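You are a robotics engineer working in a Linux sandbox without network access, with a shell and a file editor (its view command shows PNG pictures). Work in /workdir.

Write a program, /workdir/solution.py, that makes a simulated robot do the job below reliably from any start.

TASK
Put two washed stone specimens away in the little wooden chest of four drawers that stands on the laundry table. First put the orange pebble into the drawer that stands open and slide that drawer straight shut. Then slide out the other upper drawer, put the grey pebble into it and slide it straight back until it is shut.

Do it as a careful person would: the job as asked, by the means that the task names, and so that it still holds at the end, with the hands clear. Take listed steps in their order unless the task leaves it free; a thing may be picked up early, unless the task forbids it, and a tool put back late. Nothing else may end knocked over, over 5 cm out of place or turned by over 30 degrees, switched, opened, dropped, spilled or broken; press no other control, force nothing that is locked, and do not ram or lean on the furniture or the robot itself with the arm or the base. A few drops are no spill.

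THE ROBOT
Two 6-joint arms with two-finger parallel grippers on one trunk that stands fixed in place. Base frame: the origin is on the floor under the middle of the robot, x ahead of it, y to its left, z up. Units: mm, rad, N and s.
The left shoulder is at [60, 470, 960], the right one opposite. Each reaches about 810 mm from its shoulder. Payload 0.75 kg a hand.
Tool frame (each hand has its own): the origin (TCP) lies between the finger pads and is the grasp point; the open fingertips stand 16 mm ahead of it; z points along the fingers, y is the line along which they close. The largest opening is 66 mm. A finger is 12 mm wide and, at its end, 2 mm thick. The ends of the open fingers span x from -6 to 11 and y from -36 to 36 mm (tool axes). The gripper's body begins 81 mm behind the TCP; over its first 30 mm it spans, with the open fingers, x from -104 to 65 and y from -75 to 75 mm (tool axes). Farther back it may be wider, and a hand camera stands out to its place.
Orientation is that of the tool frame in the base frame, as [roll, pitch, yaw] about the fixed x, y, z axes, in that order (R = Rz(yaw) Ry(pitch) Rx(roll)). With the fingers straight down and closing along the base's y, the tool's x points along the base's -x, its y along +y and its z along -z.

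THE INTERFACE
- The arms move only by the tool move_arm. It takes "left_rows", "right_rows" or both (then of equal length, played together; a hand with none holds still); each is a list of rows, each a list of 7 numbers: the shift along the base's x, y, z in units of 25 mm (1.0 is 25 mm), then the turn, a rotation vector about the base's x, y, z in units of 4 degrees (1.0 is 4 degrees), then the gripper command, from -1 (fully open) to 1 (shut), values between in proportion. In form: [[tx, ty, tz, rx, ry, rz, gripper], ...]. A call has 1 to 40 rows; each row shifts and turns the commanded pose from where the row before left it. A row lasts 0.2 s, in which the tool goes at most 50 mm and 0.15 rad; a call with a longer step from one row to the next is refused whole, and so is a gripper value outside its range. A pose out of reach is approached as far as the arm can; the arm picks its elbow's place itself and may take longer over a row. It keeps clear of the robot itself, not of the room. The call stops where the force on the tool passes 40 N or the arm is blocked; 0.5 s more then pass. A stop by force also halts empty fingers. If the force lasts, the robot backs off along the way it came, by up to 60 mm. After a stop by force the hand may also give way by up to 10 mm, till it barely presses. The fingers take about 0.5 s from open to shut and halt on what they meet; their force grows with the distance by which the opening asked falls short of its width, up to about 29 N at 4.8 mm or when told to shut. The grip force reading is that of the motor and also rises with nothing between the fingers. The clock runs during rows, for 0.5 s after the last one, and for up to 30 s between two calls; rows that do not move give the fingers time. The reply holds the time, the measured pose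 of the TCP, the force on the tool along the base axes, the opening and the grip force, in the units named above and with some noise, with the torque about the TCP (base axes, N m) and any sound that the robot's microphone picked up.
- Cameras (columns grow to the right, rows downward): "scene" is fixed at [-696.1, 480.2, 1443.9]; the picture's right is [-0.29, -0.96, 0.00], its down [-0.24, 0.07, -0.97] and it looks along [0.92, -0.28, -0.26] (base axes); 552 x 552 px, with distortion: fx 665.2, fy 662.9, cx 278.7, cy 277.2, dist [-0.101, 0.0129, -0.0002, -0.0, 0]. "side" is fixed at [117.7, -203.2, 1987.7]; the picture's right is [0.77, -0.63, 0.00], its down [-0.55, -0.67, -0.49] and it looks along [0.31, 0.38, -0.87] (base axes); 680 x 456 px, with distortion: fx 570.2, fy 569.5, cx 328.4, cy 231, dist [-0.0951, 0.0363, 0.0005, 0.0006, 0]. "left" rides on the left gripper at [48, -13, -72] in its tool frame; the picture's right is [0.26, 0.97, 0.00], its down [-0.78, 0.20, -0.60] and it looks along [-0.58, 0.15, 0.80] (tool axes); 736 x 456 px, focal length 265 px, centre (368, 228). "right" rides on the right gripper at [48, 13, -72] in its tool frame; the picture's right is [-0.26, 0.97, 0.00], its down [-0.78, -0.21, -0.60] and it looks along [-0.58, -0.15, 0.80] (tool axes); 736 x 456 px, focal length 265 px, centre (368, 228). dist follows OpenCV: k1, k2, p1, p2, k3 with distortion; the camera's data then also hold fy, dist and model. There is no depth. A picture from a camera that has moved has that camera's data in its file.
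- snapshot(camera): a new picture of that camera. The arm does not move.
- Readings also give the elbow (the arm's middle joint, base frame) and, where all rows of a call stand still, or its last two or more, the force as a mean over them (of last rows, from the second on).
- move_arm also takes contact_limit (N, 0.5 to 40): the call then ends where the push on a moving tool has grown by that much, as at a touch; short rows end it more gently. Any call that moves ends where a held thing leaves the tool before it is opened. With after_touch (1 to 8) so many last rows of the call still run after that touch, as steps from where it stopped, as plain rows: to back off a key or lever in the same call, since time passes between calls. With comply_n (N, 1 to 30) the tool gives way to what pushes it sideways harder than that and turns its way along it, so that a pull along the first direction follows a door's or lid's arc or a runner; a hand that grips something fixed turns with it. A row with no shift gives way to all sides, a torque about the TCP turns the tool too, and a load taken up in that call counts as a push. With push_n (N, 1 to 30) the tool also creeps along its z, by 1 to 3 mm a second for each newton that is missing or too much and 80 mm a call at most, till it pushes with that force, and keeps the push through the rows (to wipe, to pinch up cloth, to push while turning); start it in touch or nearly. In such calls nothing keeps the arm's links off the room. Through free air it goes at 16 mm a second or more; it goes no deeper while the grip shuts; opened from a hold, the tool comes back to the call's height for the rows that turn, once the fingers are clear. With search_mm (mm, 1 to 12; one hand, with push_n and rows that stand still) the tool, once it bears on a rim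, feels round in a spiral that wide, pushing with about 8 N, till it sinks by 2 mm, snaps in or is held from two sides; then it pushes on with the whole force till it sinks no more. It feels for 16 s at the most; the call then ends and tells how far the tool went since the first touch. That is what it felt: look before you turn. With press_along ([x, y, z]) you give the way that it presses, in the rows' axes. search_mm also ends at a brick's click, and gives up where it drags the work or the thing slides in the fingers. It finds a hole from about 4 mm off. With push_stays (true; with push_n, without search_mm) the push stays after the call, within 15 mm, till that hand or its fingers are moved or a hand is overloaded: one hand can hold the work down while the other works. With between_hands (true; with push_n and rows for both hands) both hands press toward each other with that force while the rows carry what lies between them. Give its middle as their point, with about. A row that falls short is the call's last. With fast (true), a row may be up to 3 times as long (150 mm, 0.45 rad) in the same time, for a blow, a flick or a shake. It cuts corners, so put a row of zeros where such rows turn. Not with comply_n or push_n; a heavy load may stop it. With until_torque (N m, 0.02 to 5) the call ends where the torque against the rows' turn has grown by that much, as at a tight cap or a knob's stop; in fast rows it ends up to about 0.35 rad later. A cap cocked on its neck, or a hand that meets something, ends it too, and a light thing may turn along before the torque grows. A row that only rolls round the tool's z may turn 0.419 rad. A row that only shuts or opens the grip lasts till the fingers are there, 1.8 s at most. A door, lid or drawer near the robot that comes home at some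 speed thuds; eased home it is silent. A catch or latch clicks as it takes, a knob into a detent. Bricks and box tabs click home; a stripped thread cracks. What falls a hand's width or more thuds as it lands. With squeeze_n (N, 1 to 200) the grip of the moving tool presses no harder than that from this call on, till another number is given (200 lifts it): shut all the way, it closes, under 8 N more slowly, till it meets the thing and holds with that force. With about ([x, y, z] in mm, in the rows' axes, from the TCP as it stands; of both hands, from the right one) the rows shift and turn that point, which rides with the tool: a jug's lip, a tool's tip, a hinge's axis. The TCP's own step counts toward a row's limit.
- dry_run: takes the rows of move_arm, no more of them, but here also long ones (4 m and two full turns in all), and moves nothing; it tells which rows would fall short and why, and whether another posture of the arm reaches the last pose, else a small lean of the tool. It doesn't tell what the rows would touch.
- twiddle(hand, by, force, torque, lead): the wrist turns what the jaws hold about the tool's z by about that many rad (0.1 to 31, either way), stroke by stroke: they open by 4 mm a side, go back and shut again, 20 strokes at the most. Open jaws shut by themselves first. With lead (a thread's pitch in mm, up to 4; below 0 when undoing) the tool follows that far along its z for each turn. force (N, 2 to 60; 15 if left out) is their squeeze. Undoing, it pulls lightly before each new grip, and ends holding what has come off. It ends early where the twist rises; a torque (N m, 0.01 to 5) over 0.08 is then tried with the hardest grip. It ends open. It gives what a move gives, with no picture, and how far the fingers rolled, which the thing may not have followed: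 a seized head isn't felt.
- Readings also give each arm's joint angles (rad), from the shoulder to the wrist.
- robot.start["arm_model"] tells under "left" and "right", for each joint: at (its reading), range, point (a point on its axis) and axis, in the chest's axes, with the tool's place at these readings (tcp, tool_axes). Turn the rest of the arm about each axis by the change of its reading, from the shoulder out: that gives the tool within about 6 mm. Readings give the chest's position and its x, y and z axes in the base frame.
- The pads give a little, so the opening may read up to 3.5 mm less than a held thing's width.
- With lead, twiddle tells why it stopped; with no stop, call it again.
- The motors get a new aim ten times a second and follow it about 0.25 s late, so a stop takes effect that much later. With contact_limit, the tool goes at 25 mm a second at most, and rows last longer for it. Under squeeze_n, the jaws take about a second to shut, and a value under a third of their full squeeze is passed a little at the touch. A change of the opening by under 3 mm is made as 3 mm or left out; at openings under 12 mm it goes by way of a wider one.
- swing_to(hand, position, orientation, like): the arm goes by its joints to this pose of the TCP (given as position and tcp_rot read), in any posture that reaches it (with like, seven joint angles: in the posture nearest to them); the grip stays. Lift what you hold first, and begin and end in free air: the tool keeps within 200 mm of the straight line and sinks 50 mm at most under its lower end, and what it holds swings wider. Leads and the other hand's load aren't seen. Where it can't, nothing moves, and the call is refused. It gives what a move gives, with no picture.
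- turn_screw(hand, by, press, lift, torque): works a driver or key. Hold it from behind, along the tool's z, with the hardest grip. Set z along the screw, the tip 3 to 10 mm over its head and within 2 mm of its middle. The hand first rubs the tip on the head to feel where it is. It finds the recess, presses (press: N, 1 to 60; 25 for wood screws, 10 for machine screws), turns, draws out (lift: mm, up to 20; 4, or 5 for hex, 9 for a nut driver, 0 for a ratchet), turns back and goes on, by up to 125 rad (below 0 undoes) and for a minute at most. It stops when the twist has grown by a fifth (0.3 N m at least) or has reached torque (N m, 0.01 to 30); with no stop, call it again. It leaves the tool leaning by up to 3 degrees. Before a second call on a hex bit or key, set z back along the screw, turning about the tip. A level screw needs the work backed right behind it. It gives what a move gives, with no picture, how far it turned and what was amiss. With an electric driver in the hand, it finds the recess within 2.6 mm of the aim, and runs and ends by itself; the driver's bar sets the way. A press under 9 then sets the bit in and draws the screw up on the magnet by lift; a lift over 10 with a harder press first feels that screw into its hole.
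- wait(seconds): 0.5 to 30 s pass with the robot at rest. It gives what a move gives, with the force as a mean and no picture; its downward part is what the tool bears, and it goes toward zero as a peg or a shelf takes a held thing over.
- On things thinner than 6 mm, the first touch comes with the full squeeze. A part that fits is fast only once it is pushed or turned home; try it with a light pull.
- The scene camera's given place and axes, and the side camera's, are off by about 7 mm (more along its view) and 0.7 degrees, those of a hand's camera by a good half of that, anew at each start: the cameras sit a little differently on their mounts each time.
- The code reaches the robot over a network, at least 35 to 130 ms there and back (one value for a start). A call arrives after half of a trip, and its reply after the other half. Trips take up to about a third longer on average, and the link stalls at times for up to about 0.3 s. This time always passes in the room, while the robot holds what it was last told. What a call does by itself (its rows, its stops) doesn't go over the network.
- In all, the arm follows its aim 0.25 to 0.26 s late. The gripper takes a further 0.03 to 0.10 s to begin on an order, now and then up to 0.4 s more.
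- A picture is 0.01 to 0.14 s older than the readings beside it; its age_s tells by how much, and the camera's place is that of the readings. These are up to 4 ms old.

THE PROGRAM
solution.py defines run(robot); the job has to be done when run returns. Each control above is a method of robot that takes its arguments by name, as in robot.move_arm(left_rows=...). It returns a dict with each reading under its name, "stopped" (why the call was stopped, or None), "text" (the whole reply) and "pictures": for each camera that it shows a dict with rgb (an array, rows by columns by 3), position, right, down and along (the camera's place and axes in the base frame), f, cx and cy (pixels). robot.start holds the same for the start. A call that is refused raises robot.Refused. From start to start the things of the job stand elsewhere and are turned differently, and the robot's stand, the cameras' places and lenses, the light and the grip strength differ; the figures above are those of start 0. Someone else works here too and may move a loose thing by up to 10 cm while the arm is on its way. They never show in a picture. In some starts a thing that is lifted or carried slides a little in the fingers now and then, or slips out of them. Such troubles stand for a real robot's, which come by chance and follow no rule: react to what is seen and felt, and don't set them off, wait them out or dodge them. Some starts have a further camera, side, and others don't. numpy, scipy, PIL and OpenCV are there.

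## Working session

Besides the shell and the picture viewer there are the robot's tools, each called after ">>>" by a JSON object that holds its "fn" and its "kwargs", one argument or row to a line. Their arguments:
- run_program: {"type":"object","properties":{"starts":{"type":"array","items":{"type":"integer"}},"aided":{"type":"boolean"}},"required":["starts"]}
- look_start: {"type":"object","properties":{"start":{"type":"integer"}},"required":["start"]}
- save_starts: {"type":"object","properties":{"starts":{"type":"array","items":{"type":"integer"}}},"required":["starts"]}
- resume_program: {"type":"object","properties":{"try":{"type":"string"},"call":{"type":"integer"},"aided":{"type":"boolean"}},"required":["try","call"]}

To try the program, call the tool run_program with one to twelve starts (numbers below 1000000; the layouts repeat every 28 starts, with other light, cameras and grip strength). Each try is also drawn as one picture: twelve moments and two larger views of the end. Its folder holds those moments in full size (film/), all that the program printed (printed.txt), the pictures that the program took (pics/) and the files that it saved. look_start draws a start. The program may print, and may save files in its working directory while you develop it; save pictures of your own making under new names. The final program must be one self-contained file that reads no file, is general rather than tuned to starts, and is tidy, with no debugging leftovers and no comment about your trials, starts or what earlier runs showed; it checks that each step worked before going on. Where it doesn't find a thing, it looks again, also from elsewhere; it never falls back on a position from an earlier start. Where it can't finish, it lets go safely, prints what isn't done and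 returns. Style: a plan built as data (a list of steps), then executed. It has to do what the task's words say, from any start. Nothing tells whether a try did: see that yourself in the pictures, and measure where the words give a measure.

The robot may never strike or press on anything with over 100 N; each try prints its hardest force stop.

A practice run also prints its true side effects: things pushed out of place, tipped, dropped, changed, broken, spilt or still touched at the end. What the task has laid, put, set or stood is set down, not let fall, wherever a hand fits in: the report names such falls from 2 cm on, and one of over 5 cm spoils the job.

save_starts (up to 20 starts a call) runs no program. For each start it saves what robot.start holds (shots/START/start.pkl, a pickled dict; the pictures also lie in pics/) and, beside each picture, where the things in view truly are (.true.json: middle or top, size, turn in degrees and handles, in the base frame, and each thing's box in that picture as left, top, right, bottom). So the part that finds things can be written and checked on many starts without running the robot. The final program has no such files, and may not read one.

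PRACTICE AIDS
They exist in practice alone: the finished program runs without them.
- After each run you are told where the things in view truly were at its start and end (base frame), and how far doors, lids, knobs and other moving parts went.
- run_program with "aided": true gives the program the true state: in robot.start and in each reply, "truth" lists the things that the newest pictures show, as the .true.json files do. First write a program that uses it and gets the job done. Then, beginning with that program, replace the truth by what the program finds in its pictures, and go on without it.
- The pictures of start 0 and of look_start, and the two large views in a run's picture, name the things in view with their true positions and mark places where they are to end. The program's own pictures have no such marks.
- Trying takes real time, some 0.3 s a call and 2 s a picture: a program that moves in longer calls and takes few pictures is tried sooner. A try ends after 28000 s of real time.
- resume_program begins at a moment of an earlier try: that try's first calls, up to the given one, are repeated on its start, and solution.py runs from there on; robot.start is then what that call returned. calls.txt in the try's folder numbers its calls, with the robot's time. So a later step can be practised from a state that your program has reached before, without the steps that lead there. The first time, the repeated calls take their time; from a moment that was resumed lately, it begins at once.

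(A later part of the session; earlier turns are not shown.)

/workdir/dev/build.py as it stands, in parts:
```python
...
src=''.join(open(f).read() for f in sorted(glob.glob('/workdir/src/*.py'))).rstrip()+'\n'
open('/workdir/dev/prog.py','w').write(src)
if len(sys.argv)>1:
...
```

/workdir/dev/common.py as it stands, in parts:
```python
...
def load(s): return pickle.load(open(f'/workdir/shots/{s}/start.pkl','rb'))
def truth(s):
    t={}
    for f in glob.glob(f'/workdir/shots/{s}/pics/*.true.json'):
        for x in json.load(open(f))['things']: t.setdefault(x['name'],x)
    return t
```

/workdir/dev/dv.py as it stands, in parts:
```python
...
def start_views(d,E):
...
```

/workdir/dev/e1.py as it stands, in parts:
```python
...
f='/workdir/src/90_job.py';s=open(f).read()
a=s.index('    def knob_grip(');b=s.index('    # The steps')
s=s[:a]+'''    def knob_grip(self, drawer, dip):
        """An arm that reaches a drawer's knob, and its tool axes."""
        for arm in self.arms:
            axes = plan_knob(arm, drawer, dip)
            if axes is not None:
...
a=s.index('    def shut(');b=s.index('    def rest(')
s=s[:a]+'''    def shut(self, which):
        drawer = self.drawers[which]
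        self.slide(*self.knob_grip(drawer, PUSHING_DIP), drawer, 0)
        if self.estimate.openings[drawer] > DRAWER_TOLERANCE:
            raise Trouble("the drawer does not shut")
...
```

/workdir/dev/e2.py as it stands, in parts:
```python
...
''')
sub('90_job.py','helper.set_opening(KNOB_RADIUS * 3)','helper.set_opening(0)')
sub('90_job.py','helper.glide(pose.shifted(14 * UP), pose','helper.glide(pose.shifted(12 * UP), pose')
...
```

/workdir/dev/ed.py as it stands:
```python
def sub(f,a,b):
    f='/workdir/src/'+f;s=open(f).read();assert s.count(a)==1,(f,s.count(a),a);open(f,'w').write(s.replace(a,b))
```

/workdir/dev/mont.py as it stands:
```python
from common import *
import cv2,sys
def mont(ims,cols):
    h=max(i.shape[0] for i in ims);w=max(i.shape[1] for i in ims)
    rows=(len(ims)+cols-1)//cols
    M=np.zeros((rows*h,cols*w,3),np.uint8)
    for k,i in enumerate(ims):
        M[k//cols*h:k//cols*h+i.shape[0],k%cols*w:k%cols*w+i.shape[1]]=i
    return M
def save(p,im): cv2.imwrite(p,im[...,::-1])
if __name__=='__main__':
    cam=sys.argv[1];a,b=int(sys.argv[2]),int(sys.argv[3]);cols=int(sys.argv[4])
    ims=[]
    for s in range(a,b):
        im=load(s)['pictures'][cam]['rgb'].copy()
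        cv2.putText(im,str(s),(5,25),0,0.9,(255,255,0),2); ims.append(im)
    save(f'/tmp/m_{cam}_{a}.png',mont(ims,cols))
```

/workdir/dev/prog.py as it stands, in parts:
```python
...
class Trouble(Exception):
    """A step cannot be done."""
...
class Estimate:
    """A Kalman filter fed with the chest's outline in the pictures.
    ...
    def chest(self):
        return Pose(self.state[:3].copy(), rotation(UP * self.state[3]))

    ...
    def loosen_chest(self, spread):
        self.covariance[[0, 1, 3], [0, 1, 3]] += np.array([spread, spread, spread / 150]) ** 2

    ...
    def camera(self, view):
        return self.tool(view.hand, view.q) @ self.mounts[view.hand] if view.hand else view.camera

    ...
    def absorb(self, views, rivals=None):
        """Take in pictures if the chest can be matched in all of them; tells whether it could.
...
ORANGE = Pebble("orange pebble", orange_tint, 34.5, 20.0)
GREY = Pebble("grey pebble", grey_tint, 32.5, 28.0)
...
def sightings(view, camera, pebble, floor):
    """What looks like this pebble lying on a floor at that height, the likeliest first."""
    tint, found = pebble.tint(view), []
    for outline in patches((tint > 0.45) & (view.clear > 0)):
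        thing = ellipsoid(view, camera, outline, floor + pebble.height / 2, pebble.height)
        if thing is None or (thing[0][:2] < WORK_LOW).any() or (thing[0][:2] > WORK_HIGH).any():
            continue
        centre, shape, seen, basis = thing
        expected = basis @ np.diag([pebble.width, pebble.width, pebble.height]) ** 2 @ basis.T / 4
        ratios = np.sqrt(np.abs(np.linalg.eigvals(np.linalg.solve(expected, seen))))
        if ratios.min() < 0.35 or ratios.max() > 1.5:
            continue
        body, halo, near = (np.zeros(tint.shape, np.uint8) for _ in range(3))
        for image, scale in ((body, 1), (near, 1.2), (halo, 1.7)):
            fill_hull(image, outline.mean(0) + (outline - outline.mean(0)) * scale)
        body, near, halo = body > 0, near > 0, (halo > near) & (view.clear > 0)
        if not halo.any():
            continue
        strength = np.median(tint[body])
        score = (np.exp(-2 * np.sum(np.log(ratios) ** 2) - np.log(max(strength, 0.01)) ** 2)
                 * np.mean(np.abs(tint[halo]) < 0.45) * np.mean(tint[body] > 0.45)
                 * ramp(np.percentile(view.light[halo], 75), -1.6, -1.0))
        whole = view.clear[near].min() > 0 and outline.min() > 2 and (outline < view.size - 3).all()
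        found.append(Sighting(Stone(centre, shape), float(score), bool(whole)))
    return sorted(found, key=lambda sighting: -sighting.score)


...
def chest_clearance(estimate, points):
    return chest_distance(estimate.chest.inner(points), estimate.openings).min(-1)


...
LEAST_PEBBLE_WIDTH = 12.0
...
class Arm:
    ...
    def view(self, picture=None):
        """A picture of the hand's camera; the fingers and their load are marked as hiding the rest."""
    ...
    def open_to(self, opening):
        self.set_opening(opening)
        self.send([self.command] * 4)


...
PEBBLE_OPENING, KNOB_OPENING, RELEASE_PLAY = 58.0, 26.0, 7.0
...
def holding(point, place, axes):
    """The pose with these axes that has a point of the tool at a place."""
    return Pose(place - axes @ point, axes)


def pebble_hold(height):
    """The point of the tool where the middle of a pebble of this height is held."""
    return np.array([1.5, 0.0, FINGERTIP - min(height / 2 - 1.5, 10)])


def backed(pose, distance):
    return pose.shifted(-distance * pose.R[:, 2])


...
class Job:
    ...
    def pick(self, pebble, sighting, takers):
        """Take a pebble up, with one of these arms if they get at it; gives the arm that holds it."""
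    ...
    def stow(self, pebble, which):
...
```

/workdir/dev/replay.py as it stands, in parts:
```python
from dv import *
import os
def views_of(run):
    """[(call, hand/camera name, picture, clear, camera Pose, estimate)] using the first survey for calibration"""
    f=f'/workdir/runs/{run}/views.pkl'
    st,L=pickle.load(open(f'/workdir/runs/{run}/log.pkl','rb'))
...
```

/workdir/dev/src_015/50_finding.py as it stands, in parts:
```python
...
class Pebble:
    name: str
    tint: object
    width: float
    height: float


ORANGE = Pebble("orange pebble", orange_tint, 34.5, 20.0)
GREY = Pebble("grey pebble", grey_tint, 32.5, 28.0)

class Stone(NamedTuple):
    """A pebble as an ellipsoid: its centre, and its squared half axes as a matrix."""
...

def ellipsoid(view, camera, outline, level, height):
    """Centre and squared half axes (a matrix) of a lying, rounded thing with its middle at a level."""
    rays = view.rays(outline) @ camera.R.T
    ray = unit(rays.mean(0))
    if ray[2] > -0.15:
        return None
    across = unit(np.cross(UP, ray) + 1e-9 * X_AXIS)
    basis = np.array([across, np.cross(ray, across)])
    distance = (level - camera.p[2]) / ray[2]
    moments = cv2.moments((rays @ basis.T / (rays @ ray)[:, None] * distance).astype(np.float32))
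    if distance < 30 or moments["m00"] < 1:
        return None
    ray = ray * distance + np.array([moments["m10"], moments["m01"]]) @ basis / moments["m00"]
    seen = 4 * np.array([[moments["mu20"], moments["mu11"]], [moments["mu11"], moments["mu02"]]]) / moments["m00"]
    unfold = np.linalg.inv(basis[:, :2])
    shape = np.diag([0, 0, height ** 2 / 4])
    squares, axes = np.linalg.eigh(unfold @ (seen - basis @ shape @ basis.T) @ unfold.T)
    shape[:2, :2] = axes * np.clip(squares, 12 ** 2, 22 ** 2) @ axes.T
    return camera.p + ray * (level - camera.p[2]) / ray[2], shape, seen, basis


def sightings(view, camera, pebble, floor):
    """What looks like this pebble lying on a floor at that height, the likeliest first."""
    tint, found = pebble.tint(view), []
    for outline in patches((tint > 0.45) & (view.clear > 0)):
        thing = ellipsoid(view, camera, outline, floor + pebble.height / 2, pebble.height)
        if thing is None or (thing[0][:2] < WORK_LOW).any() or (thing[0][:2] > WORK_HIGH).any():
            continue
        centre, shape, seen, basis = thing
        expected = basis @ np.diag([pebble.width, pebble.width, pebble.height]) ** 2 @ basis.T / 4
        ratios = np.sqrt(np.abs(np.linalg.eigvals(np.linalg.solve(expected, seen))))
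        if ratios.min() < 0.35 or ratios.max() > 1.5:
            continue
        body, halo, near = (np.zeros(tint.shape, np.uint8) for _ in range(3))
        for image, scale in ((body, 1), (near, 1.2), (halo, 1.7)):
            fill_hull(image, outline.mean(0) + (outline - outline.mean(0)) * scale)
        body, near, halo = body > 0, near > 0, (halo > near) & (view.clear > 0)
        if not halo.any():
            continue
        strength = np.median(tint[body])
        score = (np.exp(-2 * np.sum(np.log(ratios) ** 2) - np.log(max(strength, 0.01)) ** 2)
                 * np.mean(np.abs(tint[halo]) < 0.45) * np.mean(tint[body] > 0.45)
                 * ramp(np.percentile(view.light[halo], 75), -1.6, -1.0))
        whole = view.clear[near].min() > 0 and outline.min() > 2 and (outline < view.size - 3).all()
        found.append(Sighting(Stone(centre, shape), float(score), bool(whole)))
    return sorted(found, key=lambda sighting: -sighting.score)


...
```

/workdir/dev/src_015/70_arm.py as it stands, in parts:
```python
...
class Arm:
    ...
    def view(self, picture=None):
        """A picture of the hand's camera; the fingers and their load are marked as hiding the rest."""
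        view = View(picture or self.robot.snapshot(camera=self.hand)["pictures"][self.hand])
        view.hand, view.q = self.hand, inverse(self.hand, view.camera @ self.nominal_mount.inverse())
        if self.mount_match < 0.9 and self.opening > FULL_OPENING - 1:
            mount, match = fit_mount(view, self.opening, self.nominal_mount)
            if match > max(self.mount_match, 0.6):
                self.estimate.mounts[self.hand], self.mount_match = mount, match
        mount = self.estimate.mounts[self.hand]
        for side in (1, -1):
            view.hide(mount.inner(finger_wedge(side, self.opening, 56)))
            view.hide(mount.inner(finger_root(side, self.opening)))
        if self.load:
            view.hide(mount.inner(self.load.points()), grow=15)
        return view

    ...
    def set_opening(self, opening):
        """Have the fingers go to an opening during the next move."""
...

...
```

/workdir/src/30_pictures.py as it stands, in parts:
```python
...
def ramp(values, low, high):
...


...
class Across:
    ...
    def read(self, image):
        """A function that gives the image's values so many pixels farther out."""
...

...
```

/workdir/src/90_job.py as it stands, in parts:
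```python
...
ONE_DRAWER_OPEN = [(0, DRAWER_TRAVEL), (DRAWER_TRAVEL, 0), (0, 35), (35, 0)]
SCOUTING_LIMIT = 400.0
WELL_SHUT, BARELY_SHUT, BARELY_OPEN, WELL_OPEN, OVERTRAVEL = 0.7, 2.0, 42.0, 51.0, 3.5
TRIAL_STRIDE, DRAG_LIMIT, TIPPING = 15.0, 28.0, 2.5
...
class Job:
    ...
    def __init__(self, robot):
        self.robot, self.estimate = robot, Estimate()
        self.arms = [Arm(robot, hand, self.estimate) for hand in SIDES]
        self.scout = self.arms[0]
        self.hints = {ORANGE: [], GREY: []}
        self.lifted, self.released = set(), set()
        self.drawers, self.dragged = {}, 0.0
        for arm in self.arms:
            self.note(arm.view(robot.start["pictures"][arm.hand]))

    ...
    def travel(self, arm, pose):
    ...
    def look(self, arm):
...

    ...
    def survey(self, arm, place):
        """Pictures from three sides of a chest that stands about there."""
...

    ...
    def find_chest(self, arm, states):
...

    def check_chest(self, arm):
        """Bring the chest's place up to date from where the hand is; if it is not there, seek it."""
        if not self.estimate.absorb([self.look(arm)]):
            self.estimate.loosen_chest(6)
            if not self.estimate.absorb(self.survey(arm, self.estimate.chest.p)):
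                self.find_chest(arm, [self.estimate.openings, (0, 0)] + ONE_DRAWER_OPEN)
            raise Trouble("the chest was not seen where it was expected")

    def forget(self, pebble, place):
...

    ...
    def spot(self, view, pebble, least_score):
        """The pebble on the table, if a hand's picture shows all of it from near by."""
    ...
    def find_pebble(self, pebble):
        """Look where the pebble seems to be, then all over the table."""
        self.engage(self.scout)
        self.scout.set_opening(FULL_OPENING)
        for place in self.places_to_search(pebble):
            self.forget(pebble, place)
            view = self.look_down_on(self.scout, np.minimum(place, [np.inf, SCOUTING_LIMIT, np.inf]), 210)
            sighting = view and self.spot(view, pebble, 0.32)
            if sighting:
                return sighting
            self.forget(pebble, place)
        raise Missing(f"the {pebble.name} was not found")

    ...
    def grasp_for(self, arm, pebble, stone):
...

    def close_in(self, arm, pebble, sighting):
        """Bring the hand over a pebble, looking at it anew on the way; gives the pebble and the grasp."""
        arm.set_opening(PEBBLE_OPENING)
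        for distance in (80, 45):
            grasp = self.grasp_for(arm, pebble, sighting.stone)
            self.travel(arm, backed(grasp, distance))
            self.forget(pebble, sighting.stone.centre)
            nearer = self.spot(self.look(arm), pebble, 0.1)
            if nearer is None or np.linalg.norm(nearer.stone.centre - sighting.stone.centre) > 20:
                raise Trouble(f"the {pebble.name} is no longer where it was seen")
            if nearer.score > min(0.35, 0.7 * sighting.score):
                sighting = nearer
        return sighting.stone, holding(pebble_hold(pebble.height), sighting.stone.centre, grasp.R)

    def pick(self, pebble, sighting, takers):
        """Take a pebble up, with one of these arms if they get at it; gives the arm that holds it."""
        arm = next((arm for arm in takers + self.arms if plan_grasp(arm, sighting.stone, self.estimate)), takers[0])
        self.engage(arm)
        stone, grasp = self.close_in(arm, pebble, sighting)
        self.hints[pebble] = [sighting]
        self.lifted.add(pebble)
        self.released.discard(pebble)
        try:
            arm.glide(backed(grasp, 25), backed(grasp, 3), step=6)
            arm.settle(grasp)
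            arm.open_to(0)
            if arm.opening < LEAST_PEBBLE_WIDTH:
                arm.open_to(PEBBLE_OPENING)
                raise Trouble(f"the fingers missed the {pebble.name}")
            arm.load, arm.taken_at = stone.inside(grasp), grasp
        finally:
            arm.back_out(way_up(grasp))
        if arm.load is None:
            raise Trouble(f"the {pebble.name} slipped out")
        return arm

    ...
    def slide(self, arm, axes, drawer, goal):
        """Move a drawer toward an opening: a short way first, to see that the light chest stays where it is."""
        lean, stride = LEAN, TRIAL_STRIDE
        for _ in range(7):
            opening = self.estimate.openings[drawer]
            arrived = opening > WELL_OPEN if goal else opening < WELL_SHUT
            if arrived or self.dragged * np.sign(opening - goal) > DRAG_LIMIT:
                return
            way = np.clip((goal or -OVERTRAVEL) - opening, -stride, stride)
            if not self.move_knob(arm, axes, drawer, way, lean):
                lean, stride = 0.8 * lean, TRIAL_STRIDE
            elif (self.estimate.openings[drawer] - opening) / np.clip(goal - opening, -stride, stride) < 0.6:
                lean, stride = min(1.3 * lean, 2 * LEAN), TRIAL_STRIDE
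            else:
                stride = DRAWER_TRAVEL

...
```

```bash
cd /workdir/dev; cat > /tmp/e.py <<'E'
import sys;sys.path.insert(0,'/workdir/dev')
from ed import sub
sub('90_job.py','= 0.7, 2.0, 42.0, 51.0, 3.5','= 0.2, 2.0, 42.0, 51.0, 4.5')
sub('90_job.py','''                lean, stride = 0.8 * lean, TRIAL_STRIDE
''','''                lean, stride = 0.8 * lean, TRIAL_STRIDE
            elif not goal and opening < BARELY_SHUT:
                return
''')
sub('90_job.py','''        """Bring the chest's place up to date from where the hand is; if it is not there, seek it."""
        if not self.estimate.absorb([self.look(arm)]):
            self.estimate.loosen_chest(6)
            if not self.estimate.absorb(self.survey(arm, self.estimate.chest.p)):
                self.find_chest(arm, [self.estimate.openings, (0, 0)] + ONE_DRAWER_OPEN)
            raise Trouble("the chest was not seen where it was expected")
''','''        """Bring the chest's place up to date, from where the hand is or else by looking from all round."""
        pose, expected = arm.pose, self.estimate.chest.p
        if self.estimate.absorb([self.look(arm)]):
            return
        self.estimate.loosen_chest(6)
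        if not self.estimate.absorb(self.survey(arm, expected)):
            self.find_chest(arm, [self.estimate.openings, (0, 0)] + ONE_DRAWER_OPEN)
        if np.linalg.norm(self.estimate.chest.p - expected) > 8:
            raise Trouble("the chest is not where it was")
        self.travel(arm, pose)
''')
sub('90_job.py','''        """Bring the hand over a pebble, looking at it anew on the way; gives the pebble and the grasp."""
        arm.set_opening(PEBBLE_OPENING)
        for distance in (80, 45):
            grasp = self.grasp_for(arm, pebble, sighting.stone)
            self.travel(arm, backed(grasp, distance))
            self.forget(pebble, sighting.stone.centre)
            nearer = self.spot(self.look(arm), pebble, 0.1)
            if nearer is None or np.linalg.norm(nearer.stone.centre - sighting.stone.centre) > 20:
                raise Trouble(f"the {pebble.name} is no longer where it was seen")
            if nearer.score > min(0.35, 0.7 * sighting.score):
                sighting = nearer
        return sighting.stone, holding(pebble_hold(pebble.height), sighting.stone.centre, grasp.R)
''','''        """Bring the hand over a pebble, looking at it anew on the way; gives the pebble and the grasp.

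        If it does not show from so near, it is sought again, and then trusted if it lies where it lay.
        """
        stone = sighting.stone
        trusted = np.linalg.norm(self.doubted - stone.centre) < 10
        arm.set_opening(PEBBLE_OPENING)
        for distance in (80, 45):
            grasp = self.grasp_for(arm, pebble, stone)
            self.travel(arm, backed(grasp, distance))
            self.forget(pebble, stone.centre)
            nearer = self.spot(self.look(arm), pebble, 0.1)
            if nearer and np.linalg.norm(nearer.stone.centre - stone.centre) < 25:
                if nearer.score > 0.7 * sighting.score:
                    stone = Stone(nearer.stone.centre, stone.shape)
            elif not trusted:
                self.doubted = sighting.stone.centre
                self.hints[pebble].append(sighting._replace(score=0.3))
                raise Trouble(f"the {pebble.name} is no longer seen where it lay")
        return stone, holding(pebble_hold(pebble.height), stone.centre, grasp.R)
''')
sub('90_job.py','''self.lifted, self.released = set(), set()''','''self.lifted, self.released, self.doubted = set(), set(), np.zeros(3)''')
sub('50_finding.py','''def ellipsoid(view, camera, outline, level, height):
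    """Centre and squared half axes (a matrix) of a lying, rounded thing with its middle at a level."""''','''def ellipsoid(view, camera, outline, level, pebble):
    """Centre and squared half axes (a matrix) of a lying pebble with its middle at a level."""''')
sub('50_finding.py','[0, 0, height ** 2 / 4]','[0, 0, pebble.height ** 2 / 4]')
sub('50_finding.py','np.clip(squares, 12 ** 2, 22 ** 2)','np.clip(squares, (0.45 * pebble.width) ** 2, (0.56 * pebble.width) ** 2)')
sub('50_finding.py','floor + pebble.height / 2, pebble.height)','floor + pebble.height / 2, pebble)')
sub('70_arm.py','self.mount_match < 0.9 ','self.mount_match < 0.88 ')
E
python3 /tmp/e.py; python3 build.py trace log
grep -h "open_to .* 0 =>" ../runs/015*/trace.txt | grep -v "w 1[01]" | sed 's/.*open_to//' | cut -c1-80; grep -B12 -A12 "slipped" ../runs/015_start86/trace.txt | cut -c1-150 | head -30
```

```text
 left 0 => None lag [ 1.3  1.3 -3.4  0.4  0.5  0.1] w 30.0 F [5.3, -6.3, 10.5] q
 left 0 => None lag [-0.7 -1.  -1.   0.1  0.   0. ] w 12.2 F [2.7, -3.3, -2.4] q
 left 0 => None lag [ 0.  -0.2 -0.1 -0.   0.3  0.2] w 12.2 F [2.0, -0.4, 5.6] q2
 left 0 => None lag [-0.4  0.6 -0.5  0.3 -0.1 -0.1] w 33.2 F [7.2, -7.3, 0.1] q2
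 left 0 => None lag [ 0.8  1.5 -2.6  0.3  0.2  0.1] w 34.8 F [-12.0, 18.1, 2.2] 
 left 0 => None lag [-0.3  0.4  0.  -0.1 -0.   0.3] w 12.2 F [-7.6, 4.9, 1.8] q2
 left 0 => None lag [-0.1 -1.7  0.2  0.1 -0.2 -0.1] w 12.2 F [12.1, -10.9, 0.9] 
 left 0 => None lag [ 0.7  0.   0.5 -0.   0.   0.3] w 32.9 F [8.5, -6.8, 10.2] q
 right 0 => None lag [-1.2 -1.  -1.3 -0.2  0.2  0. ] w 30.4 F [-12.2, -17.5, 2.5
 left 0 => None lag [-0.6  0.1  0.   0.2  0.1  0.1] w 12.2 F [6.5, -9.8, -0.5] q
 left 0 => None lag [-0.5 -0.1  0.3 -0.2 -0.   0.1] w 12.2 F [-10.3, 8.6, 2.3] q
 left 0 => None lag [ 1.5 -0.3 -1.3  0.1 -0.2 -0. ] w 32.0 F [8.8, -9.5, -0.8] q
 left 0 => None lag [-0.8 -2.  -2.3  0.1  0.2 -0.4] w 24.8 F [-2.4, 2.2, 9.6] q2
 left 0 => None lag [-0.9 -0.5 -1.2 -0.3  0.1  0. ] w 12.2 F [-11.9, 9.6, 1.8] q
 left 0 => None lag [ 0.3 -0.5 -1.3  0.  -0.1  0.1] w 12.2 F [7.2, -6.1, -0.3] q
 left 0 => None lag [-0.5 -0.2  0.7 -0.   0.   0. ] w 32.8 F [4.1, -4.7, 12.3] q
 left 0 => None lag [-1.7  0.4 -1.1  0.2 -0.  -0.6] w 30.1 F [-6.0, 5.1, 3.0] q2
 left 0 => None lag [-0.6 -0.1 -0.1 -0.   0.  -0.1] w 34.3 F [16.6, -17.0, -0.2]
 left 0 => None lag [-0.1  0.6 -0.1  0.1 -0.2  0.2] w 12.2 F [11.4, -12.6, 0.0] 
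 left 0 => None lag [-0.4  0.6  0.3 -0.1  0.1  0.3] w 12.1 F [-1.4, -1.6, 4.6] q
 left 0 => None lag [-0.7 -0.2  0.2  0.2 -0.  -0.2] w 33.2 F [-0.7, 0.4, 6.7] q2
 left 0 => None lag [ 0.3  1.2 -3.8  0.   0.   0. ] w 32.8 F [1.1, -4.2, 9.3] q2
 left 0 => None lag [-0.5 -0.5  0.1 -0.6  0.   0.3] w 12.2 F [6.0, -7.6, -1.0] q
 left 0 => None lag [-0.3  0.3  0.2  0.1  0.1  0. ] w 12.2 F [-10.3, 11.3, 0.6] 
 left 0 => None lag [0.6 0.4 0.4 0.1 0.2 0.1] w 33.1 F [-2.7, 3.1, 6.8] q2 2.08
 left 0 => None lag [-1.9 -0.3 -5.7  0.2  0.2  0.1] w 33.2 F [-9.9, 12.0, 9.1] q
 left 0 => None lag [-0.5  0.5 -0.3  0.1  0.2  0.2] w 12.2 F [-11.6, 10.4, 1.8] 
 left 0 => None lag [-0.5 -0.1 -0.1 -0.3  0.3  0.2] w 12.2 F [-3.0, 2.0, 3.1] q2
 left 0 => None lag [ 0.4  0.3  1.4  0.1 -0.2  0. ] w 33.2 F [-4.0, 0.9, 4.5] q2
 left 0 => None lag [-1.6 -0.6 -6.   0.1  0.7  0.1] w 30.0 F [-9.5, 11.6, 10.4] 
 left 0 => None lag [ 0.8  0.8 -1.1  0.1 -0.1 -0.2] w 35.0 F [1.8, -7.2, 9.0] q2
 left 0 => None lag [-0.1  0.3 -0.1 -0.1 -0.2  0.1] w 12.3 F [-12.1, 9.1, 0.8] q
 left 0 => None lag [-0.2  0.7 -0.1 -0.2  0.  -0. ] w 12.3 F [-11.3, 11.3, 0.6] 
 left 0 => None lag [-0.4 -0.  -0.2 -0.   0.   0.2] w 33.4 F [-5.2, -1.6, 0.4] q
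 left 0 => None lag [ 0.9  0.7  0.   0.2 -0.1  0.2] w 31.4 F [2.6, -4.3, 7.1] q2
 left 0 => None lag [-0.1  0.8 -0.6  0.1 -0.5  0. ] w 12.2 F [-12.9, 13.3, 0.6] 
 left 0 => None lag [-0.3  0.2 -0.3 -0.3  0.4  0.1] w 12.2 F [-4.0, 7.6, 1.1] q2
 left 0 => None lag [-0.3 -0.1 -0.9 -0.2  0.   0.6] w 33.0 F [4.3, -1.0, 0.2] q2
 left 0 => None lag [ 0.6  2.7 -0.8  0.4  0.2  0.1] w 32.0 F [-6.8, 7.6, 2.4] q2
 left 0 => None lag [-0.5 -0.7 -0.   0.2 -0.1 -0. ] w 12.2 F [3.3, -2.6, -2.4] q
 left 0 => None lag [-0.1  0.4  0.1 -0.4  0.1  0. ] w 12.2 F [-11.3, 10.3, -0.3]
 left 0 => None lag [-0.5  0.  -1.8 -0.2  0.1  0. ] w 32.8 F [0.5, 0.3, -1.6] q2
 left 0 => None lag [ 0.8  1.7 -4.5  0.4  0.1 -0.1] w 30.8 F [-9.8, 18.1, 7.5] q
 left 0 => None lag [-1.1 -0.1 -1.2 -0.2  0.6  0. ] w 12.0 F [-5.9, 3.7, 2.2] q2
 left 0 => None lag [-0.9  0.5 -1.5  0.2  0.2 -0.1] w 12.0 F [-9.9, 4.7, 0.9] q2
 left 0 => None lag [-0.5  0.1 -0.1 -0.   0.1  0.2] w 32.8 F [0.4, -2.8, 6.5] q2
[  9    12s] < survey_chest  => None chest [570.1 113.8 900.1] yaw -0.6 o [-0.2 55. ]
[  9    12s] > stow  orange pebble open
[  9    12s]  > find_pebble  orange pebble
[ 11    20s]   - spot  view orange pebble 0.32 => stone[425.   86.  910.1][20.  30.9 35. ]s0.89 
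[ 11    20s]  < find_pebble  orange pebble => stone[425.   86.  910.1][20.  30.9 35. ]s0.89 chest [570.1 113.8 900.1] yaw -0.6 o [-0.2 55. ]
[ 11    20s]  > pick  orange pebble stone[425.   86.  910.1][20.  30.9 35. ]s0.89 (left)
[ 11    20s]   - plan_grasp left stone[425.   86.  910.1][20.  30.9 35. ]  => pose[425.   85.8 917.7]t10 
[ 11    20s]   - plan_grasp left stone[425.   86.  910.1][20.  30.9 35. ]  => pose[425.   85.8 917.7]t10 
[ 13    23s]   - spot  view orange pebble 0.10 => stone[427.5  87.2 910.1][20.  30.9 37.2]s0.91 
[ 13    23s]   - plan_grasp left stone[427.5  87.2 910.1][20.  30.9 37.2]  => pose[427.5  87.  917.7]t10 
[ 15    25s]   - spot  view orange pebble 0.10 => stone[427.4  88.  910.1][20.  30.8 38.6]s0.90 
[ 21    34s]   - open_to left 0 => None lag [-1.7  0.4 -1.1  0.2 -0.  -0.6] w 30.1 F [-6.0, 5.1, 3.0] q2 1.22
[ 23    38s]  ! pick  orange pebble stone[425.   86.  910.1][20.  30.9 35. ]s0.89 (left) Trouble('the orange pebble slipped out')
[ 23    38s] ! stow  orange pebble open Trouble('the orange pebble slipped out')
[ 23    38s] > stow  orange pebble open
[ 23    38s]  > find_pebble  orange pebble
[ 26    42s]   - spot  view orange pebble 0.32 => stone[430.7  80.8 910.1][20.  30.6 35. ]s0.90 
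[ 26    42s]  < find_pebble  orange pebble => stone[430.7  80.8 910.1][20.  30.6 35. ]s0.90 chest [570.1 113.8 900.1] yaw -0.6 o [-0.2 55. ]
[ 26    42s]  > pick  orange pebble stone[430.7  80.8 910.1][20.  30.6 35. ]s0.90 (left)
[ 26    42s]   - plan_grasp left stone[430.7  80.8 910.1][20.  30.6 35. ]  => pose[430.4  80.6 917.7]t10 
[ 26    42s]   - plan_grasp left stone[430.7  80.8 910.1][20.  30.6 35. ]  => pose[430.4  80.6 917.7]t10 
[ 28    45s]   - spot  view orange pebble 0.10 => stone[432.2  81.8 910.1][20.  30.2 37.3]s0.89 
[ 28    45s]   - plan_grasp left stone[432.2  81.8 910.1][20.  30.2 37.3]  => pose[430.7  81.9 917.6]t0 
[ 30    51s]   - spot  view orange pebble 0.10 => stone[434.3  79.  910.1][20.  33.5 36. ]s0.95 
[ 35    59s]   - open_to left 0 => None lag [-0.6 -0.1 -0.1 -0.   0.  -0.1] w 34.3 F [16.6, -17.0, -0.2] q2 0.96
[ 36    62s]  < pick  orange pebble stone[430.7  80.8 910.1][20.  30.6 35. ]s0.90 (left) => left chest [570.1 113.8 900.1] yaw -0.6 o [-0.2 55. ]
```

```bash
cd /workdir; ls runs/015_start86 | tr '\n' ' '; for s in 91 97 105 108 94 86 89 95 96 100 103; do echo $s $(grep "> pick" runs/015_start$s/trace.txt | sed 's/.*pick  //; s/pebble stone//; s/\]\[.*//' | uniq | head -20); done; grep -c "spot.*None" runs/015*/trace.txt | tr '\n' ' '; grep -h "spot.*grey.*0.32 => s" runs/015*/trace.txt | sed 's/.*\]s//' | tr '\n' ' '
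```

```text
calls.txt film film.png log.pkl pics printed.txt solution.py trace.txt 91 orange [515.8 -89.7 910.8 grey [403.4 331.1 914.3
97 orange [ 362.9 -183.1 910. grey [543.2 248.2 913.7
105 orange [371. 16. 910.1 grey [449.7 122.3 913.7
108 orange [504.6 112.3 910.2 orange [504. 112.5 910.2 orange [504.2 112.5 910.2 orange [504.1 112.5 910.2 grey [316.5 311. 914.5
94 orange [358.8 -41. 910.4 grey [417.5 449.1 914.3
86 orange [425. 86. 910.1 orange [430.7 80.8 910.1 grey [281.7 309.4 914.1
89 orange [ 282.5 -134.9 910.3 grey [330.2 299.9 914.2 grey [330. 299.6 914.2 grey [330.1 299.7 914.2 grey [330.6 299.9 914.2 grey [329.9 300. 914.2 grey [329.6 300.1 914.2 grey [330. 300. 914.2
95 orange [330.4 33.1 910.7 grey [526.7 371.4 914.7
96 orange [461.1 54.7 910.5 grey [427.7 340.3 914.4
100 orange [273.9 -63.3 910.2 grey [337.6 197.5 913.8
103 orange [ 472.3 -139.1 911.3 orange [ 471.8 -139.8 911.3 grey [438.5 152.2 915.
runs/015_start100/trace.txt:0 runs/015_start103/trace.txt:1 runs/015_start105/trace.txt:1 runs/015_start108/trace.txt:0 runs/015_start86/trace.txt:0 runs/015_start89/trace.txt:27 runs/015_start91/trace.txt:0 runs/015_start92/trace.txt:0 runs/015_start94/trace.txt:0 runs/015_start95/trace.txt:0 runs/015_start96/trace.txt:0 runs/015_start97/trace.txt:0 0.70  0.69  0.75  0.70  0.64  0.65  0.61  0.62  0.75  0.78  0.49  0.49  0.50  0.50  0.47  0.47  0.47  0.49  0.62  0.61  0.82  0.81  0.76  0.75  0.63  0.62  0.72  0.68  
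```

```bash
cd /workdir/dev; cat > t28.py <<'E'
from replay import *
import re,glob
for run in sys.argv[1:]:
    run=os.path.basename(run);tr=open(f'../runs/{run}/trace.txt').read()
    E,O=views_of(run);out=[]
    for peb in (ORANGE,GREY):
        P=np.array([[float(a),float(b)] for a,b in re.findall(r'> pick  '+peb.name+r' stone\[ *([-\d.]+) +([-\d.]+)',tr)]).reshape(-1,2)
        if not len(P): continue
        t0=int(re.findall(r'\[ *(\d+) .*< pick  '+peb.name,tr)[0]) if '< pick  '+peb.name in tr else 999
        T=[];F=[]
        for c,h,p,v in O:
            if h!='left': continue
            cam=E.camera(v)
            for s in sightings(v,cam,peb,E.table):
                line_=np.linspace(cam.p,s.stone.centre,100)
                if not s.whole or np.linalg.norm(line_[0]-line_[-1])>380 or chest_clearance(E,line_)<1: continue
                if np.linalg.norm(P-s.stone.centre[:2],axis=1).min()<50:
                    if c<t0 and np.linalg.norm(line_[0]-line_[-1])>170: T.append(round(s.score,2))
                elif s.score>.1: F.append((c,round(s.score,2),*s.stone.centre[:2].round().astype(int).tolist()))
        print(run[2:],peb.name[0],'T',sorted(T)[:3],max(T,default=0),'F',sorted(F,key=lambda f:-f[1])[:3],flush=True)
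E
export OMP_NUM_THREADS=1 OPENBLAS_NUM_THREADS=1; (timeout 560 python3 t28.py ../runs/015* > /tmp/a.txt 2>&1 &) ; timeout 560 python3 t28.py ../runs/014* ../runs/013_start1[089] ../runs/011_start{62,71} > /tmp/b.txt 2>&1; sleep 25; cat /tmp/a.txt /tmp/b.txt
```

```text
5_start100 o T [0.9] 0.9 F [(13, 0.54, 365, -61)]
5_start100 g T [0.69, 0.7] 0.7 F []
5_start103 o T [0.85, 0.96, 0.96] 0.96 F []
5_start103 g T [0.63, 0.7, 0.75] 0.75 F [(106, 0.33, 600, 139), (169, 0.27, 597, 138), (153, 0.23, 595, 138)]
5_start105 o T [0.93] 0.93 F [(126, 0.29, 549, -155)]
5_start105 g T [0.64, 0.65, 0.8] 0.8 F []
5_start108 o T [0.74, 0.9, 0.91] 0.93 F [(18, 0.15, 496, -25), (25, 0.13, 497, -19), (27, 0.13, 478, -9)]
5_start108 g T [0.61, 0.62] 0.62 F [(173, 0.19, 533, 190), (158, 0.15, 531, 189)]
5_start86 o T [0.89, 0.9] 0.9 F []
5_start86 g T [0.75, 0.78] 0.78 F [(173, 0.18, 536, 129), (157, 0.13, 536, 125)]
5_start89 o T [0.94] 0.94 F [(15, 0.38, 240, -346), (13, 0.17, 225, -310)]
5_start89 g T [0.43, 0.47, 0.47] 0.52 F [(101, 0.25, 554, 89), (253, 0.25, 550, 89), (240, 0.16, 547, 88)]
5_start91 o T [0.96] 0.96 F []
5_start91 g T [0.61, 0.62] 0.62 F [(153, 0.28, 541, 140), (137, 0.23, 538, 138), (34, 0.21, 544, 34)]
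5_start92 o T [0.92] 0.92 F []
5_start94 o T [0.94] 0.94 F []
5_start94 g T [0.81, 0.82, 0.83] 0.83 F [(156, 0.37, 530, 131)]
5_start95 o T [0.96, 0.96] 0.96 F [(30, 0.27, 506, 5), (15, 0.14, 541, 104)]
5_start95 g T [0.75, 0.76] 0.76 F []
5_start96 o T [0.96] 0.96 F []
5_start96 g T [0.62, 0.63] 0.63 F [(95, 0.4, 554, 146), (152, 0.29, 551, 145), (139, 0.19, 548, 141)]
5_start97 o T [0.86] 0.86 F []
5_start97 g T [0.68, 0.72] 0.72 F [(38, 0.21, 588, 142)]
4_start15 o T [0.94] 0.94 F [(139, 0.12, 555, 31)]
4_start15 g T [0.84, 0.85] 0.85 F [(101, 0.45, 542, 83), (144, 0.18, 537, 75)]
4_start20 o T [0.88, 0.89, 0.95] 0.95 F []
4_start20 g T [0.85, 0.86, 0.86] 0.86 F [(149, 0.28, 524, 75), (55, 0.15, 522, -25)]
4_start24 o T [0.91] 0.91 F []
4_start24 g T [0.77, 0.78] 0.78 F []
4_start4 o T [0.93] 0.93 F []
4_start4 g T [0.66, 0.66] 0.66 F [(97, 0.44, 544, 173), (143, 0.25, 539, 171)]
4_start69 o T [0.89] 0.89 F []
4_start69 g T [0.7, 0.72] 0.72 F []
4_start77 o T [0.96] 0.96 F []
4_start77 g T [0.84, 0.86, 0.93] 0.93 F []
4_start9 o T [0.89, 0.91] 0.91 F []
4_start9 g T [0.74, 0.77, 0.77] 0.8 F [(146, 0.22, 589, 144)]
3_start10 o T [0.83, 0.94, 0.95] 0.95 F []
3_start10 g T [0.82, 0.83, 0.84] 0.84 F [(68, 0.35, 542, 170), (103, 0.24, 516, 128), (138, 0.24, 513, 131)]
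3_start18 o T [0.93, 0.93] 0.93 F []
3_start18 g T [0.8] 0.8 F [(61, 0.36, 550, 98), (59, 0.22, 553, 90)]
3_start19 o T [0.95] 0.95 F [(158, 0.11, 601, 103)]
3_start19 g T [0.68, 0.78, 0.78] 0.83 F []
1_start62 o T [0.94, 0.95] 0.95 F [(106, 0.11, 501, 36)]
1_start62 g T [0.75, 0.78, 0.78] 0.78 F []
1_start71 o T [0.81, 0.91] 0.91 F []
1_start71 g T [0.58, 0.71, 0.81] 0.82 F []
```

```bash
cd /workdir/dev; cat > t29.py <<'E'
from replay import *
import re,glob,inspect
src=inspect.getsource(prog.sightings).replace("float(score), bool(whole)","(float(score),float(np.percentile(view.light[halo],75)-np.median(view.light[body])),float(np.median(view.light[halo])-np.median(view.light[body])),float(np.std(view.light[body])),float(np.mean(view.wood[halo]))), bool(whole)").replace("-sighting.score","-sighting.score[0]")
exec(src,prog.__dict__);out=[]
for run in sys.argv[2:]:
    run=os.path.basename(run);tr=open(f'../runs/{run}/trace.txt').read()
    E,O=views_of(run)
    for peb in (ORANGE,GREY):
        P=np.array([[float(a),float(b)] for a,b in re.findall(r'> pick  '+peb.name+r' stone\[ *([-\d.]+) +([-\d.]+)',tr)]).reshape(-1,2)
        if not len(P): continue
        for c,h,p,v in O:
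            if h!='left': continue
            cam=E.camera(v)
            for s in prog.sightings(v,cam,peb,E.table):
                line_=np.linspace(cam.p,s.stone.centre,100)
                if not s.whole or np.linalg.norm(line_[0]-line_[-1])>380 or chest_clearance(E,line_)<1 or s.score[0]<.15: continue
                out.append((peb.name[0],np.linalg.norm(P-s.stone.centre[:2],axis=1).min()<35,run,c,s.score))
pickle.dump(out,open(sys.argv[1],'wb'))
E
export OMP_NUM_THREADS=1 OPENBLAS_NUM_THREADS=1; (timeout 560 python3 t29.py /tmp/a.pkl ../runs/015* &) ; timeout 560 python3 t29.py /tmp/b.pkl ../runs/014* ../runs/013_start1[089] ../runs/011_start{62,71}; sleep 20; python3 - <<'E'
import pickle,numpy as np
np.set_printoptions(precision=2,suppress=True,linewidth=200)
O=pickle.load(open('/tmp/a.pkl','rb'))+pickle.load(open('/tmp/b.pkl','rb'))
for p in 'og':
    for t in (True,False):
        A=np.array([o[4] for o in O if o[0]==p and o[1]==t]);print(p,t,len(A));print(np.percentile(A,[0,3,10,50,90,97,100],axis=0).T)
E
```

```text
o True 80
[[ 0.34  0.4   0.7   0.9   0.95  0.96  0.96]
 [-0.13  0.11  0.33  0.45  0.63  0.77  1.16]
 [-0.58 -0.51  0.26  0.42  0.58  0.74  1.11]
 [ 0.15  0.17  0.21  0.31  0.44  0.45  0.48]
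 [ 0.    0.    0.    0.    0.29  0.71  0.75]]
o False 12
[[0.15 0.16 0.18 0.61 0.9  0.93 0.95]
 [0.39 0.39 0.41 0.61 0.84 0.94 0.99]
 [0.16 0.18 0.22 0.49 0.76 0.86 0.91]
 [0.12 0.14 0.17 0.35 0.49 0.53 0.55]
 [0.   0.   0.   0.   0.2  0.33 0.39]]
g True 118
[[ 0.19  0.46  0.5   0.75  0.84  0.88  0.93]
 [ 0.25  0.29  0.31  0.39  0.58  0.78  0.92]
 [-0.16  0.23  0.25  0.35  0.54  0.65  0.82]
 [ 0.15  0.15  0.17  0.2   0.28  0.32  0.39]
 [ 0.    0.    0.    0.    0.    0.04  0.15]]
g False 32
[[ 0.15  0.15  0.16  0.23  0.37  0.44  0.45]
 [-0.18 -0.13  0.04  0.13  0.14  0.15  0.16]
 [-0.34 -0.31 -0.14 -0.01  0.04  0.06  0.06]
 [ 0.07  0.08  0.08  0.09  0.21  0.23  0.24]
 [ 0.15  0.16  0.19  0.27  0.36  0.41  0.42]]
```

```bash
cd /workdir/dev; cat > /tmp/e.py <<'E'
import sys;sys.path.insert(0,'/workdir/dev')
from ed import sub
sub('50_finding.py','''        strength = np.median(tint[body])
''','''        strength, ground = np.median(tint[body]), np.percentile(view.light[halo], 75)
''')
sub('50_finding.py','''ramp(np.percentile(view.light[halo], 75), -1.6, -1.0))''','''ramp(ground, -1.6, -1.0) * ramp(ground - np.median(view.light[body]), 0.05, 0.25))''')
sub('50_finding.py','''    height: float

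''','''    height: float
    sure_score: float

''')
sub('50_finding.py','34.5, 20.0)','34.5, 20.0, 0.55)')
sub('50_finding.py','32.5, 28.0)','32.5, 28.0, 0.28)')
sub('90_job.py','self.spot(view, pebble, 0.32)','self.spot(view, pebble, pebble.sure_score)')
sub('90_job.py','''            if arm.opening < LEAST_PEBBLE_WIDTH:
                arm.open_to(PEBBLE_OPENING)
                raise Trouble(f"the fingers missed the {pebble.name}")''','''            if abs(arm.opening - pebble.width) > 8:
                arm.open_to(PEBBLE_OPENING)
                raise Trouble(f"the fingers have no proper hold on the {pebble.name}")''')
E
python3 /tmp/e.py; python3 build.py trace log; cat common.py | head -30; cat > t30.py <<'E'
from dv import *
res={'o':[],'g':[]}
for n in range(40):
    d=load(n);d=d[0] if isinstance(d,tuple) else d
    E=Estimate();V=start_views(d,E)
    import json,glob
    T={}
    for f in glob.glob(f'/workdir/shots/{n}/**/*.true.json',recursive=True):
        j=json.load(open(f));j=j if isinstance(j,list) else j.get('things',j)
        for t in j: T[t['name']]=t
    row=[]
    for peb,name in((ORANGE,'agate pebble'),(GREY,'granite pebble')):
        H=[(s,c) for c,v in V.items() for s in sightings(v,E.camera(v),peb,900)[:3]];H.sort(key=lambda h:-h[0].score)
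        t=np.array(T[name]['middle']) if name in T else np.zeros(3)
        good=[(i,h) for i,h in enumerate(H) if np.linalg.norm(h[0].stone.centre-t)<110]
        row.append((good[0][0],round(good[0][1][0].score,2),good[0][1][1]) if good else None)
    print(n,'side' in V,row)
E
python3 t30.py 2>&1 | tail -42
```

```text
import pickle,json,glob,numpy as np
def load(s): return pickle.load(open(f'/workdir/shots/{s}/start.pkl','rb'))
def truth(s):
    t={}
    for f in glob.glob(f'/workdir/shots/{s}/pics/*.true.json'):
        for x in json.load(open(f))['things']: t.setdefault(x['name'],x)
    return t
Traceback (most recent call last):
  File "/workdir/dev/t30.py", line 14, in <module>
    t=np.array(T[name]['middle']) if name in T else np.zeros(3)
               ~~~~~~~^^^^^^^^^^
KeyError: 'middle'
```

```bash
cd /workdir/dev; python3 -c "
from common import *
print(truth(0)['agate pebble'])"; sed -i "s/T\[name\]\['middle'\]/T[name].get('middle',T[name].get('middle_mm',T[name].get('position')))/" t30.py
```

```text
{'name': 'agate pebble', 'centre': [370.0, 155.0, 910.0], 'size': [37.0, 32.0, 20.0], 'yaw': 155.0, 'tilt': 0, 'foot_top_z': [900.0, 920.0], 'box': [309, 298, 327, 313]}
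```

```bash
cd /workdir/dev; sed -i "s/get('position')/get('centre')/" t30.py; python3 t30.py 2>&1 | tail -42; python3 -c "
from common import *
print({tuple(truth(n)[k]['size']) for n in range(40) for k in ('agate pebble','granite pebble') if k in truth(n)})"
```

```text
0 True [(0, 0.92, 'left'), (0, 0.8, 'scene')]
1 True [(0, 0.92, 'side'), (0, 0.6, 'side')]
2 True [(0, 0.9, 'side'), (0, 0.88, 'side')]
3 True [(0, 0.89, 'scene'), (0, 0.65, 'scene')]
4 True [(0, 0.9, 'side'), (0, 0.75, 'scene')]
5 True [(0, 0.85, 'side'), (0, 0.67, 'side')]
6 True [(0, 0.96, 'left'), (0, 0.79, 'scene')]
7 True [(0, 0.89, 'side'), (0, 0.84, 'scene')]
8 True [(0, 0.9, 'scene'), (0, 0.67, 'side')]
9 True [(0, 0.83, 'side'), (0, 0.88, 'left')]
10 True [(0, 0.93, 'left'), (0, 0.85, 'scene')]
11 True [(0, 0.89, 'side'), (0, 0.74, 'left')]
12 True [(0, 0.96, 'scene'), (0, 0.71, 'side')]
13 True [(0, 0.88, 'right'), (1, 0.51, 'side')]
14 True [(0, 0.94, 'right'), (0, 0.82, 'left')]
15 True [(0, 0.88, 'scene'), (0, 0.88, 'scene')]
16 True [(0, 0.85, 'scene'), (0, 0.82, 'scene')]
17 True [(0, 0.85, 'scene'), (0, 0.73, 'scene')]
18 True [(0, 0.88, 'scene'), (0, 0.88, 'scene')]
19 True [(0, 0.86, 'side'), (0, 0.82, 'left')]
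20 True [(0, 0.9, 'right'), (0, 0.79, 'scene')]
21 True [(0, 0.83, 'scene'), (0, 0.86, 'scene')]
22 True [(0, 0.94, 'left'), (0, 0.87, 'left')]
23 True [(0, 0.84, 'side'), (0, 0.79, 'side')]
24 True [(0, 0.87, 'scene'), (0, 0.86, 'scene')]
25 True [(0, 0.76, 'side'), (0, 0.65, 'side')]
26 True [(0, 0.92, 'scene'), (0, 0.79, 'scene')]
27 True [(0, 0.85, 'scene'), (0, 0.84, 'scene')]
28 True [(0, 0.9, 'left'), (0, 0.78, 'left')]
29 True [(0, 0.85, 'side'), (0, 0.65, 'scene')]
30 True [(0, 0.93, 'side'), (0, 0.63, 'side')]
31 True [(0, 0.91, 'scene'), (0, 0.81, 'left')]
32 True [(0, 0.9, 'side'), (0, 0.77, 'left')]
33 True [(0, 0.8, 'side'), (0, 0.8, 'scene')]
34 True [(0, 0.95, 'left'), (0, 0.83, 'scene')]
35 True [(0, 0.9, 'scene'), (0, 0.86, 'side')]
36 True [(0, 0.87, 'side'), (0, 0.54, 'side')]
37 True [(0, 0.93, 'left'), (0, 0.76, 'left')]
38 True [(0, 0.85, 'side'), (0, 0.86, 'scene')]
39 True [(0, 0.91, 'side'), (0, 0.56, 'scene')]
{(37.0, 32.0, 20.0), (36.0, 35.0, 29.0)}
```

```bash
cd /workdir/dev; cat > t31.py <<'E'
from dv import *
import re,glob,os
for f in sorted(glob.glob('../runs/%s*/trace.txt'%(sys.argv[1] if len(sys.argv)>1 else '01'))):
    n=int(f.split('start')[1].split('/')[0]);tr=open(f).read();T=truth(n%28);row=[]
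    for a,b in(('orange','agate'),('grey','granite')):
        P=re.findall(r'> pick  '+a+r' pebble stone\[ *([-\d.]+) +([-\d.]+)',tr)
        row.append(' '.join('%.0f'%np.linalg.norm(np.array(p,float)-T[b+' pebble']['centre'][:2]) for p in P))
    st=pickle.load(open(f.replace('trace.txt','log.pkl'),'rb'))[0]
    print(f[8:-10],'side' in st['pictures'],row,'slips',tr.count('! pick') and len(re.findall(r'! pick.*slipped',tr)),'lost',len(re.findall(r'! stow.*(lost its|left the tool)',tr)))
E
python3 t31.py
```

```text
010_start0 True ['', ''] slips 0 lost 0
010_start1 True ['', ''] slips 0 lost 0
010_start4 True ['', ''] slips 0 lost 1
010_start6 True ['', ''] slips 0 lost 0
011_start62 True ['3', '4'] slips 0 lost 0
011_start69 True ['2', ''] slips 0 lost 0
011_start71 True ['6', '5'] slips 0 lost 0
011_start77 True ['2 95 95 94 86', ''] slips 1 lost 1
012_start0 True ['', ''] slips 0 lost 0
012_start13 True ['', ''] slips 0 lost 0
012_start3 True ['', ''] slips 0 lost 0
012_start41 True ['', ''] slips 0 lost 0
012_start69 True ['', ''] slips 0 lost 0
012_start9 True ['', ''] slips 0 lost 0
013_start10 True ['3', '3'] slips 0 lost 0
013_start15 True ['12', ''] slips 0 lost 0
013_start18 True ['10 14', '9 139'] slips 1 lost 0
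013_start19 True ['7', '8'] slips 0 lost 0
013_start20 True ['5', ''] slips 0 lost 0
013_start69 True ['45', '39 210'] slips 0 lost 0
013_start77 True ['4', ''] slips 0 lost 0
013_start9 True ['5', ''] slips 0 lost 0
014_start15 True ['4', '11'] slips 0 lost 0
014_start20 True ['57 50', '12 11'] slips 2 lost 0
014_start24 True ['3', '4'] slips 0 lost 0
014_start4 True ['9', '1'] slips 0 lost 0
014_start69 True ['1', '4'] slips 0 lost 0
014_start77 True ['4', '5'] slips 0 lost 0
014_start9 True ['4', '4'] slips 0 lost 0
015_start100 True ['5', '5'] slips 0 lost 0
015_start103 True ['11 10', '8'] slips 0 lost 0
015_start105 True ['9', '1'] slips 0 lost 0
015_start108 True ['2 2 2 2', '2'] slips 0 lost 0
015_start86 True ['5 10', '2'] slips 1 lost 0
015_start89 True ['12', '6 6 6 6 5 5 5'] slips 0 lost 0
015_start91 True ['9', '3'] slips 0 lost 0
015_start92 True ['8', ''] slips 0 lost 0
015_start94 True ['7', '6'] slips 0 lost 0
015_start95 True ['8', '6'] slips 0 lost 0
015_start96 True ['16', '8'] slips 0 lost 0
015_start97 True ['2', '3'] slips 0 lost 0
```

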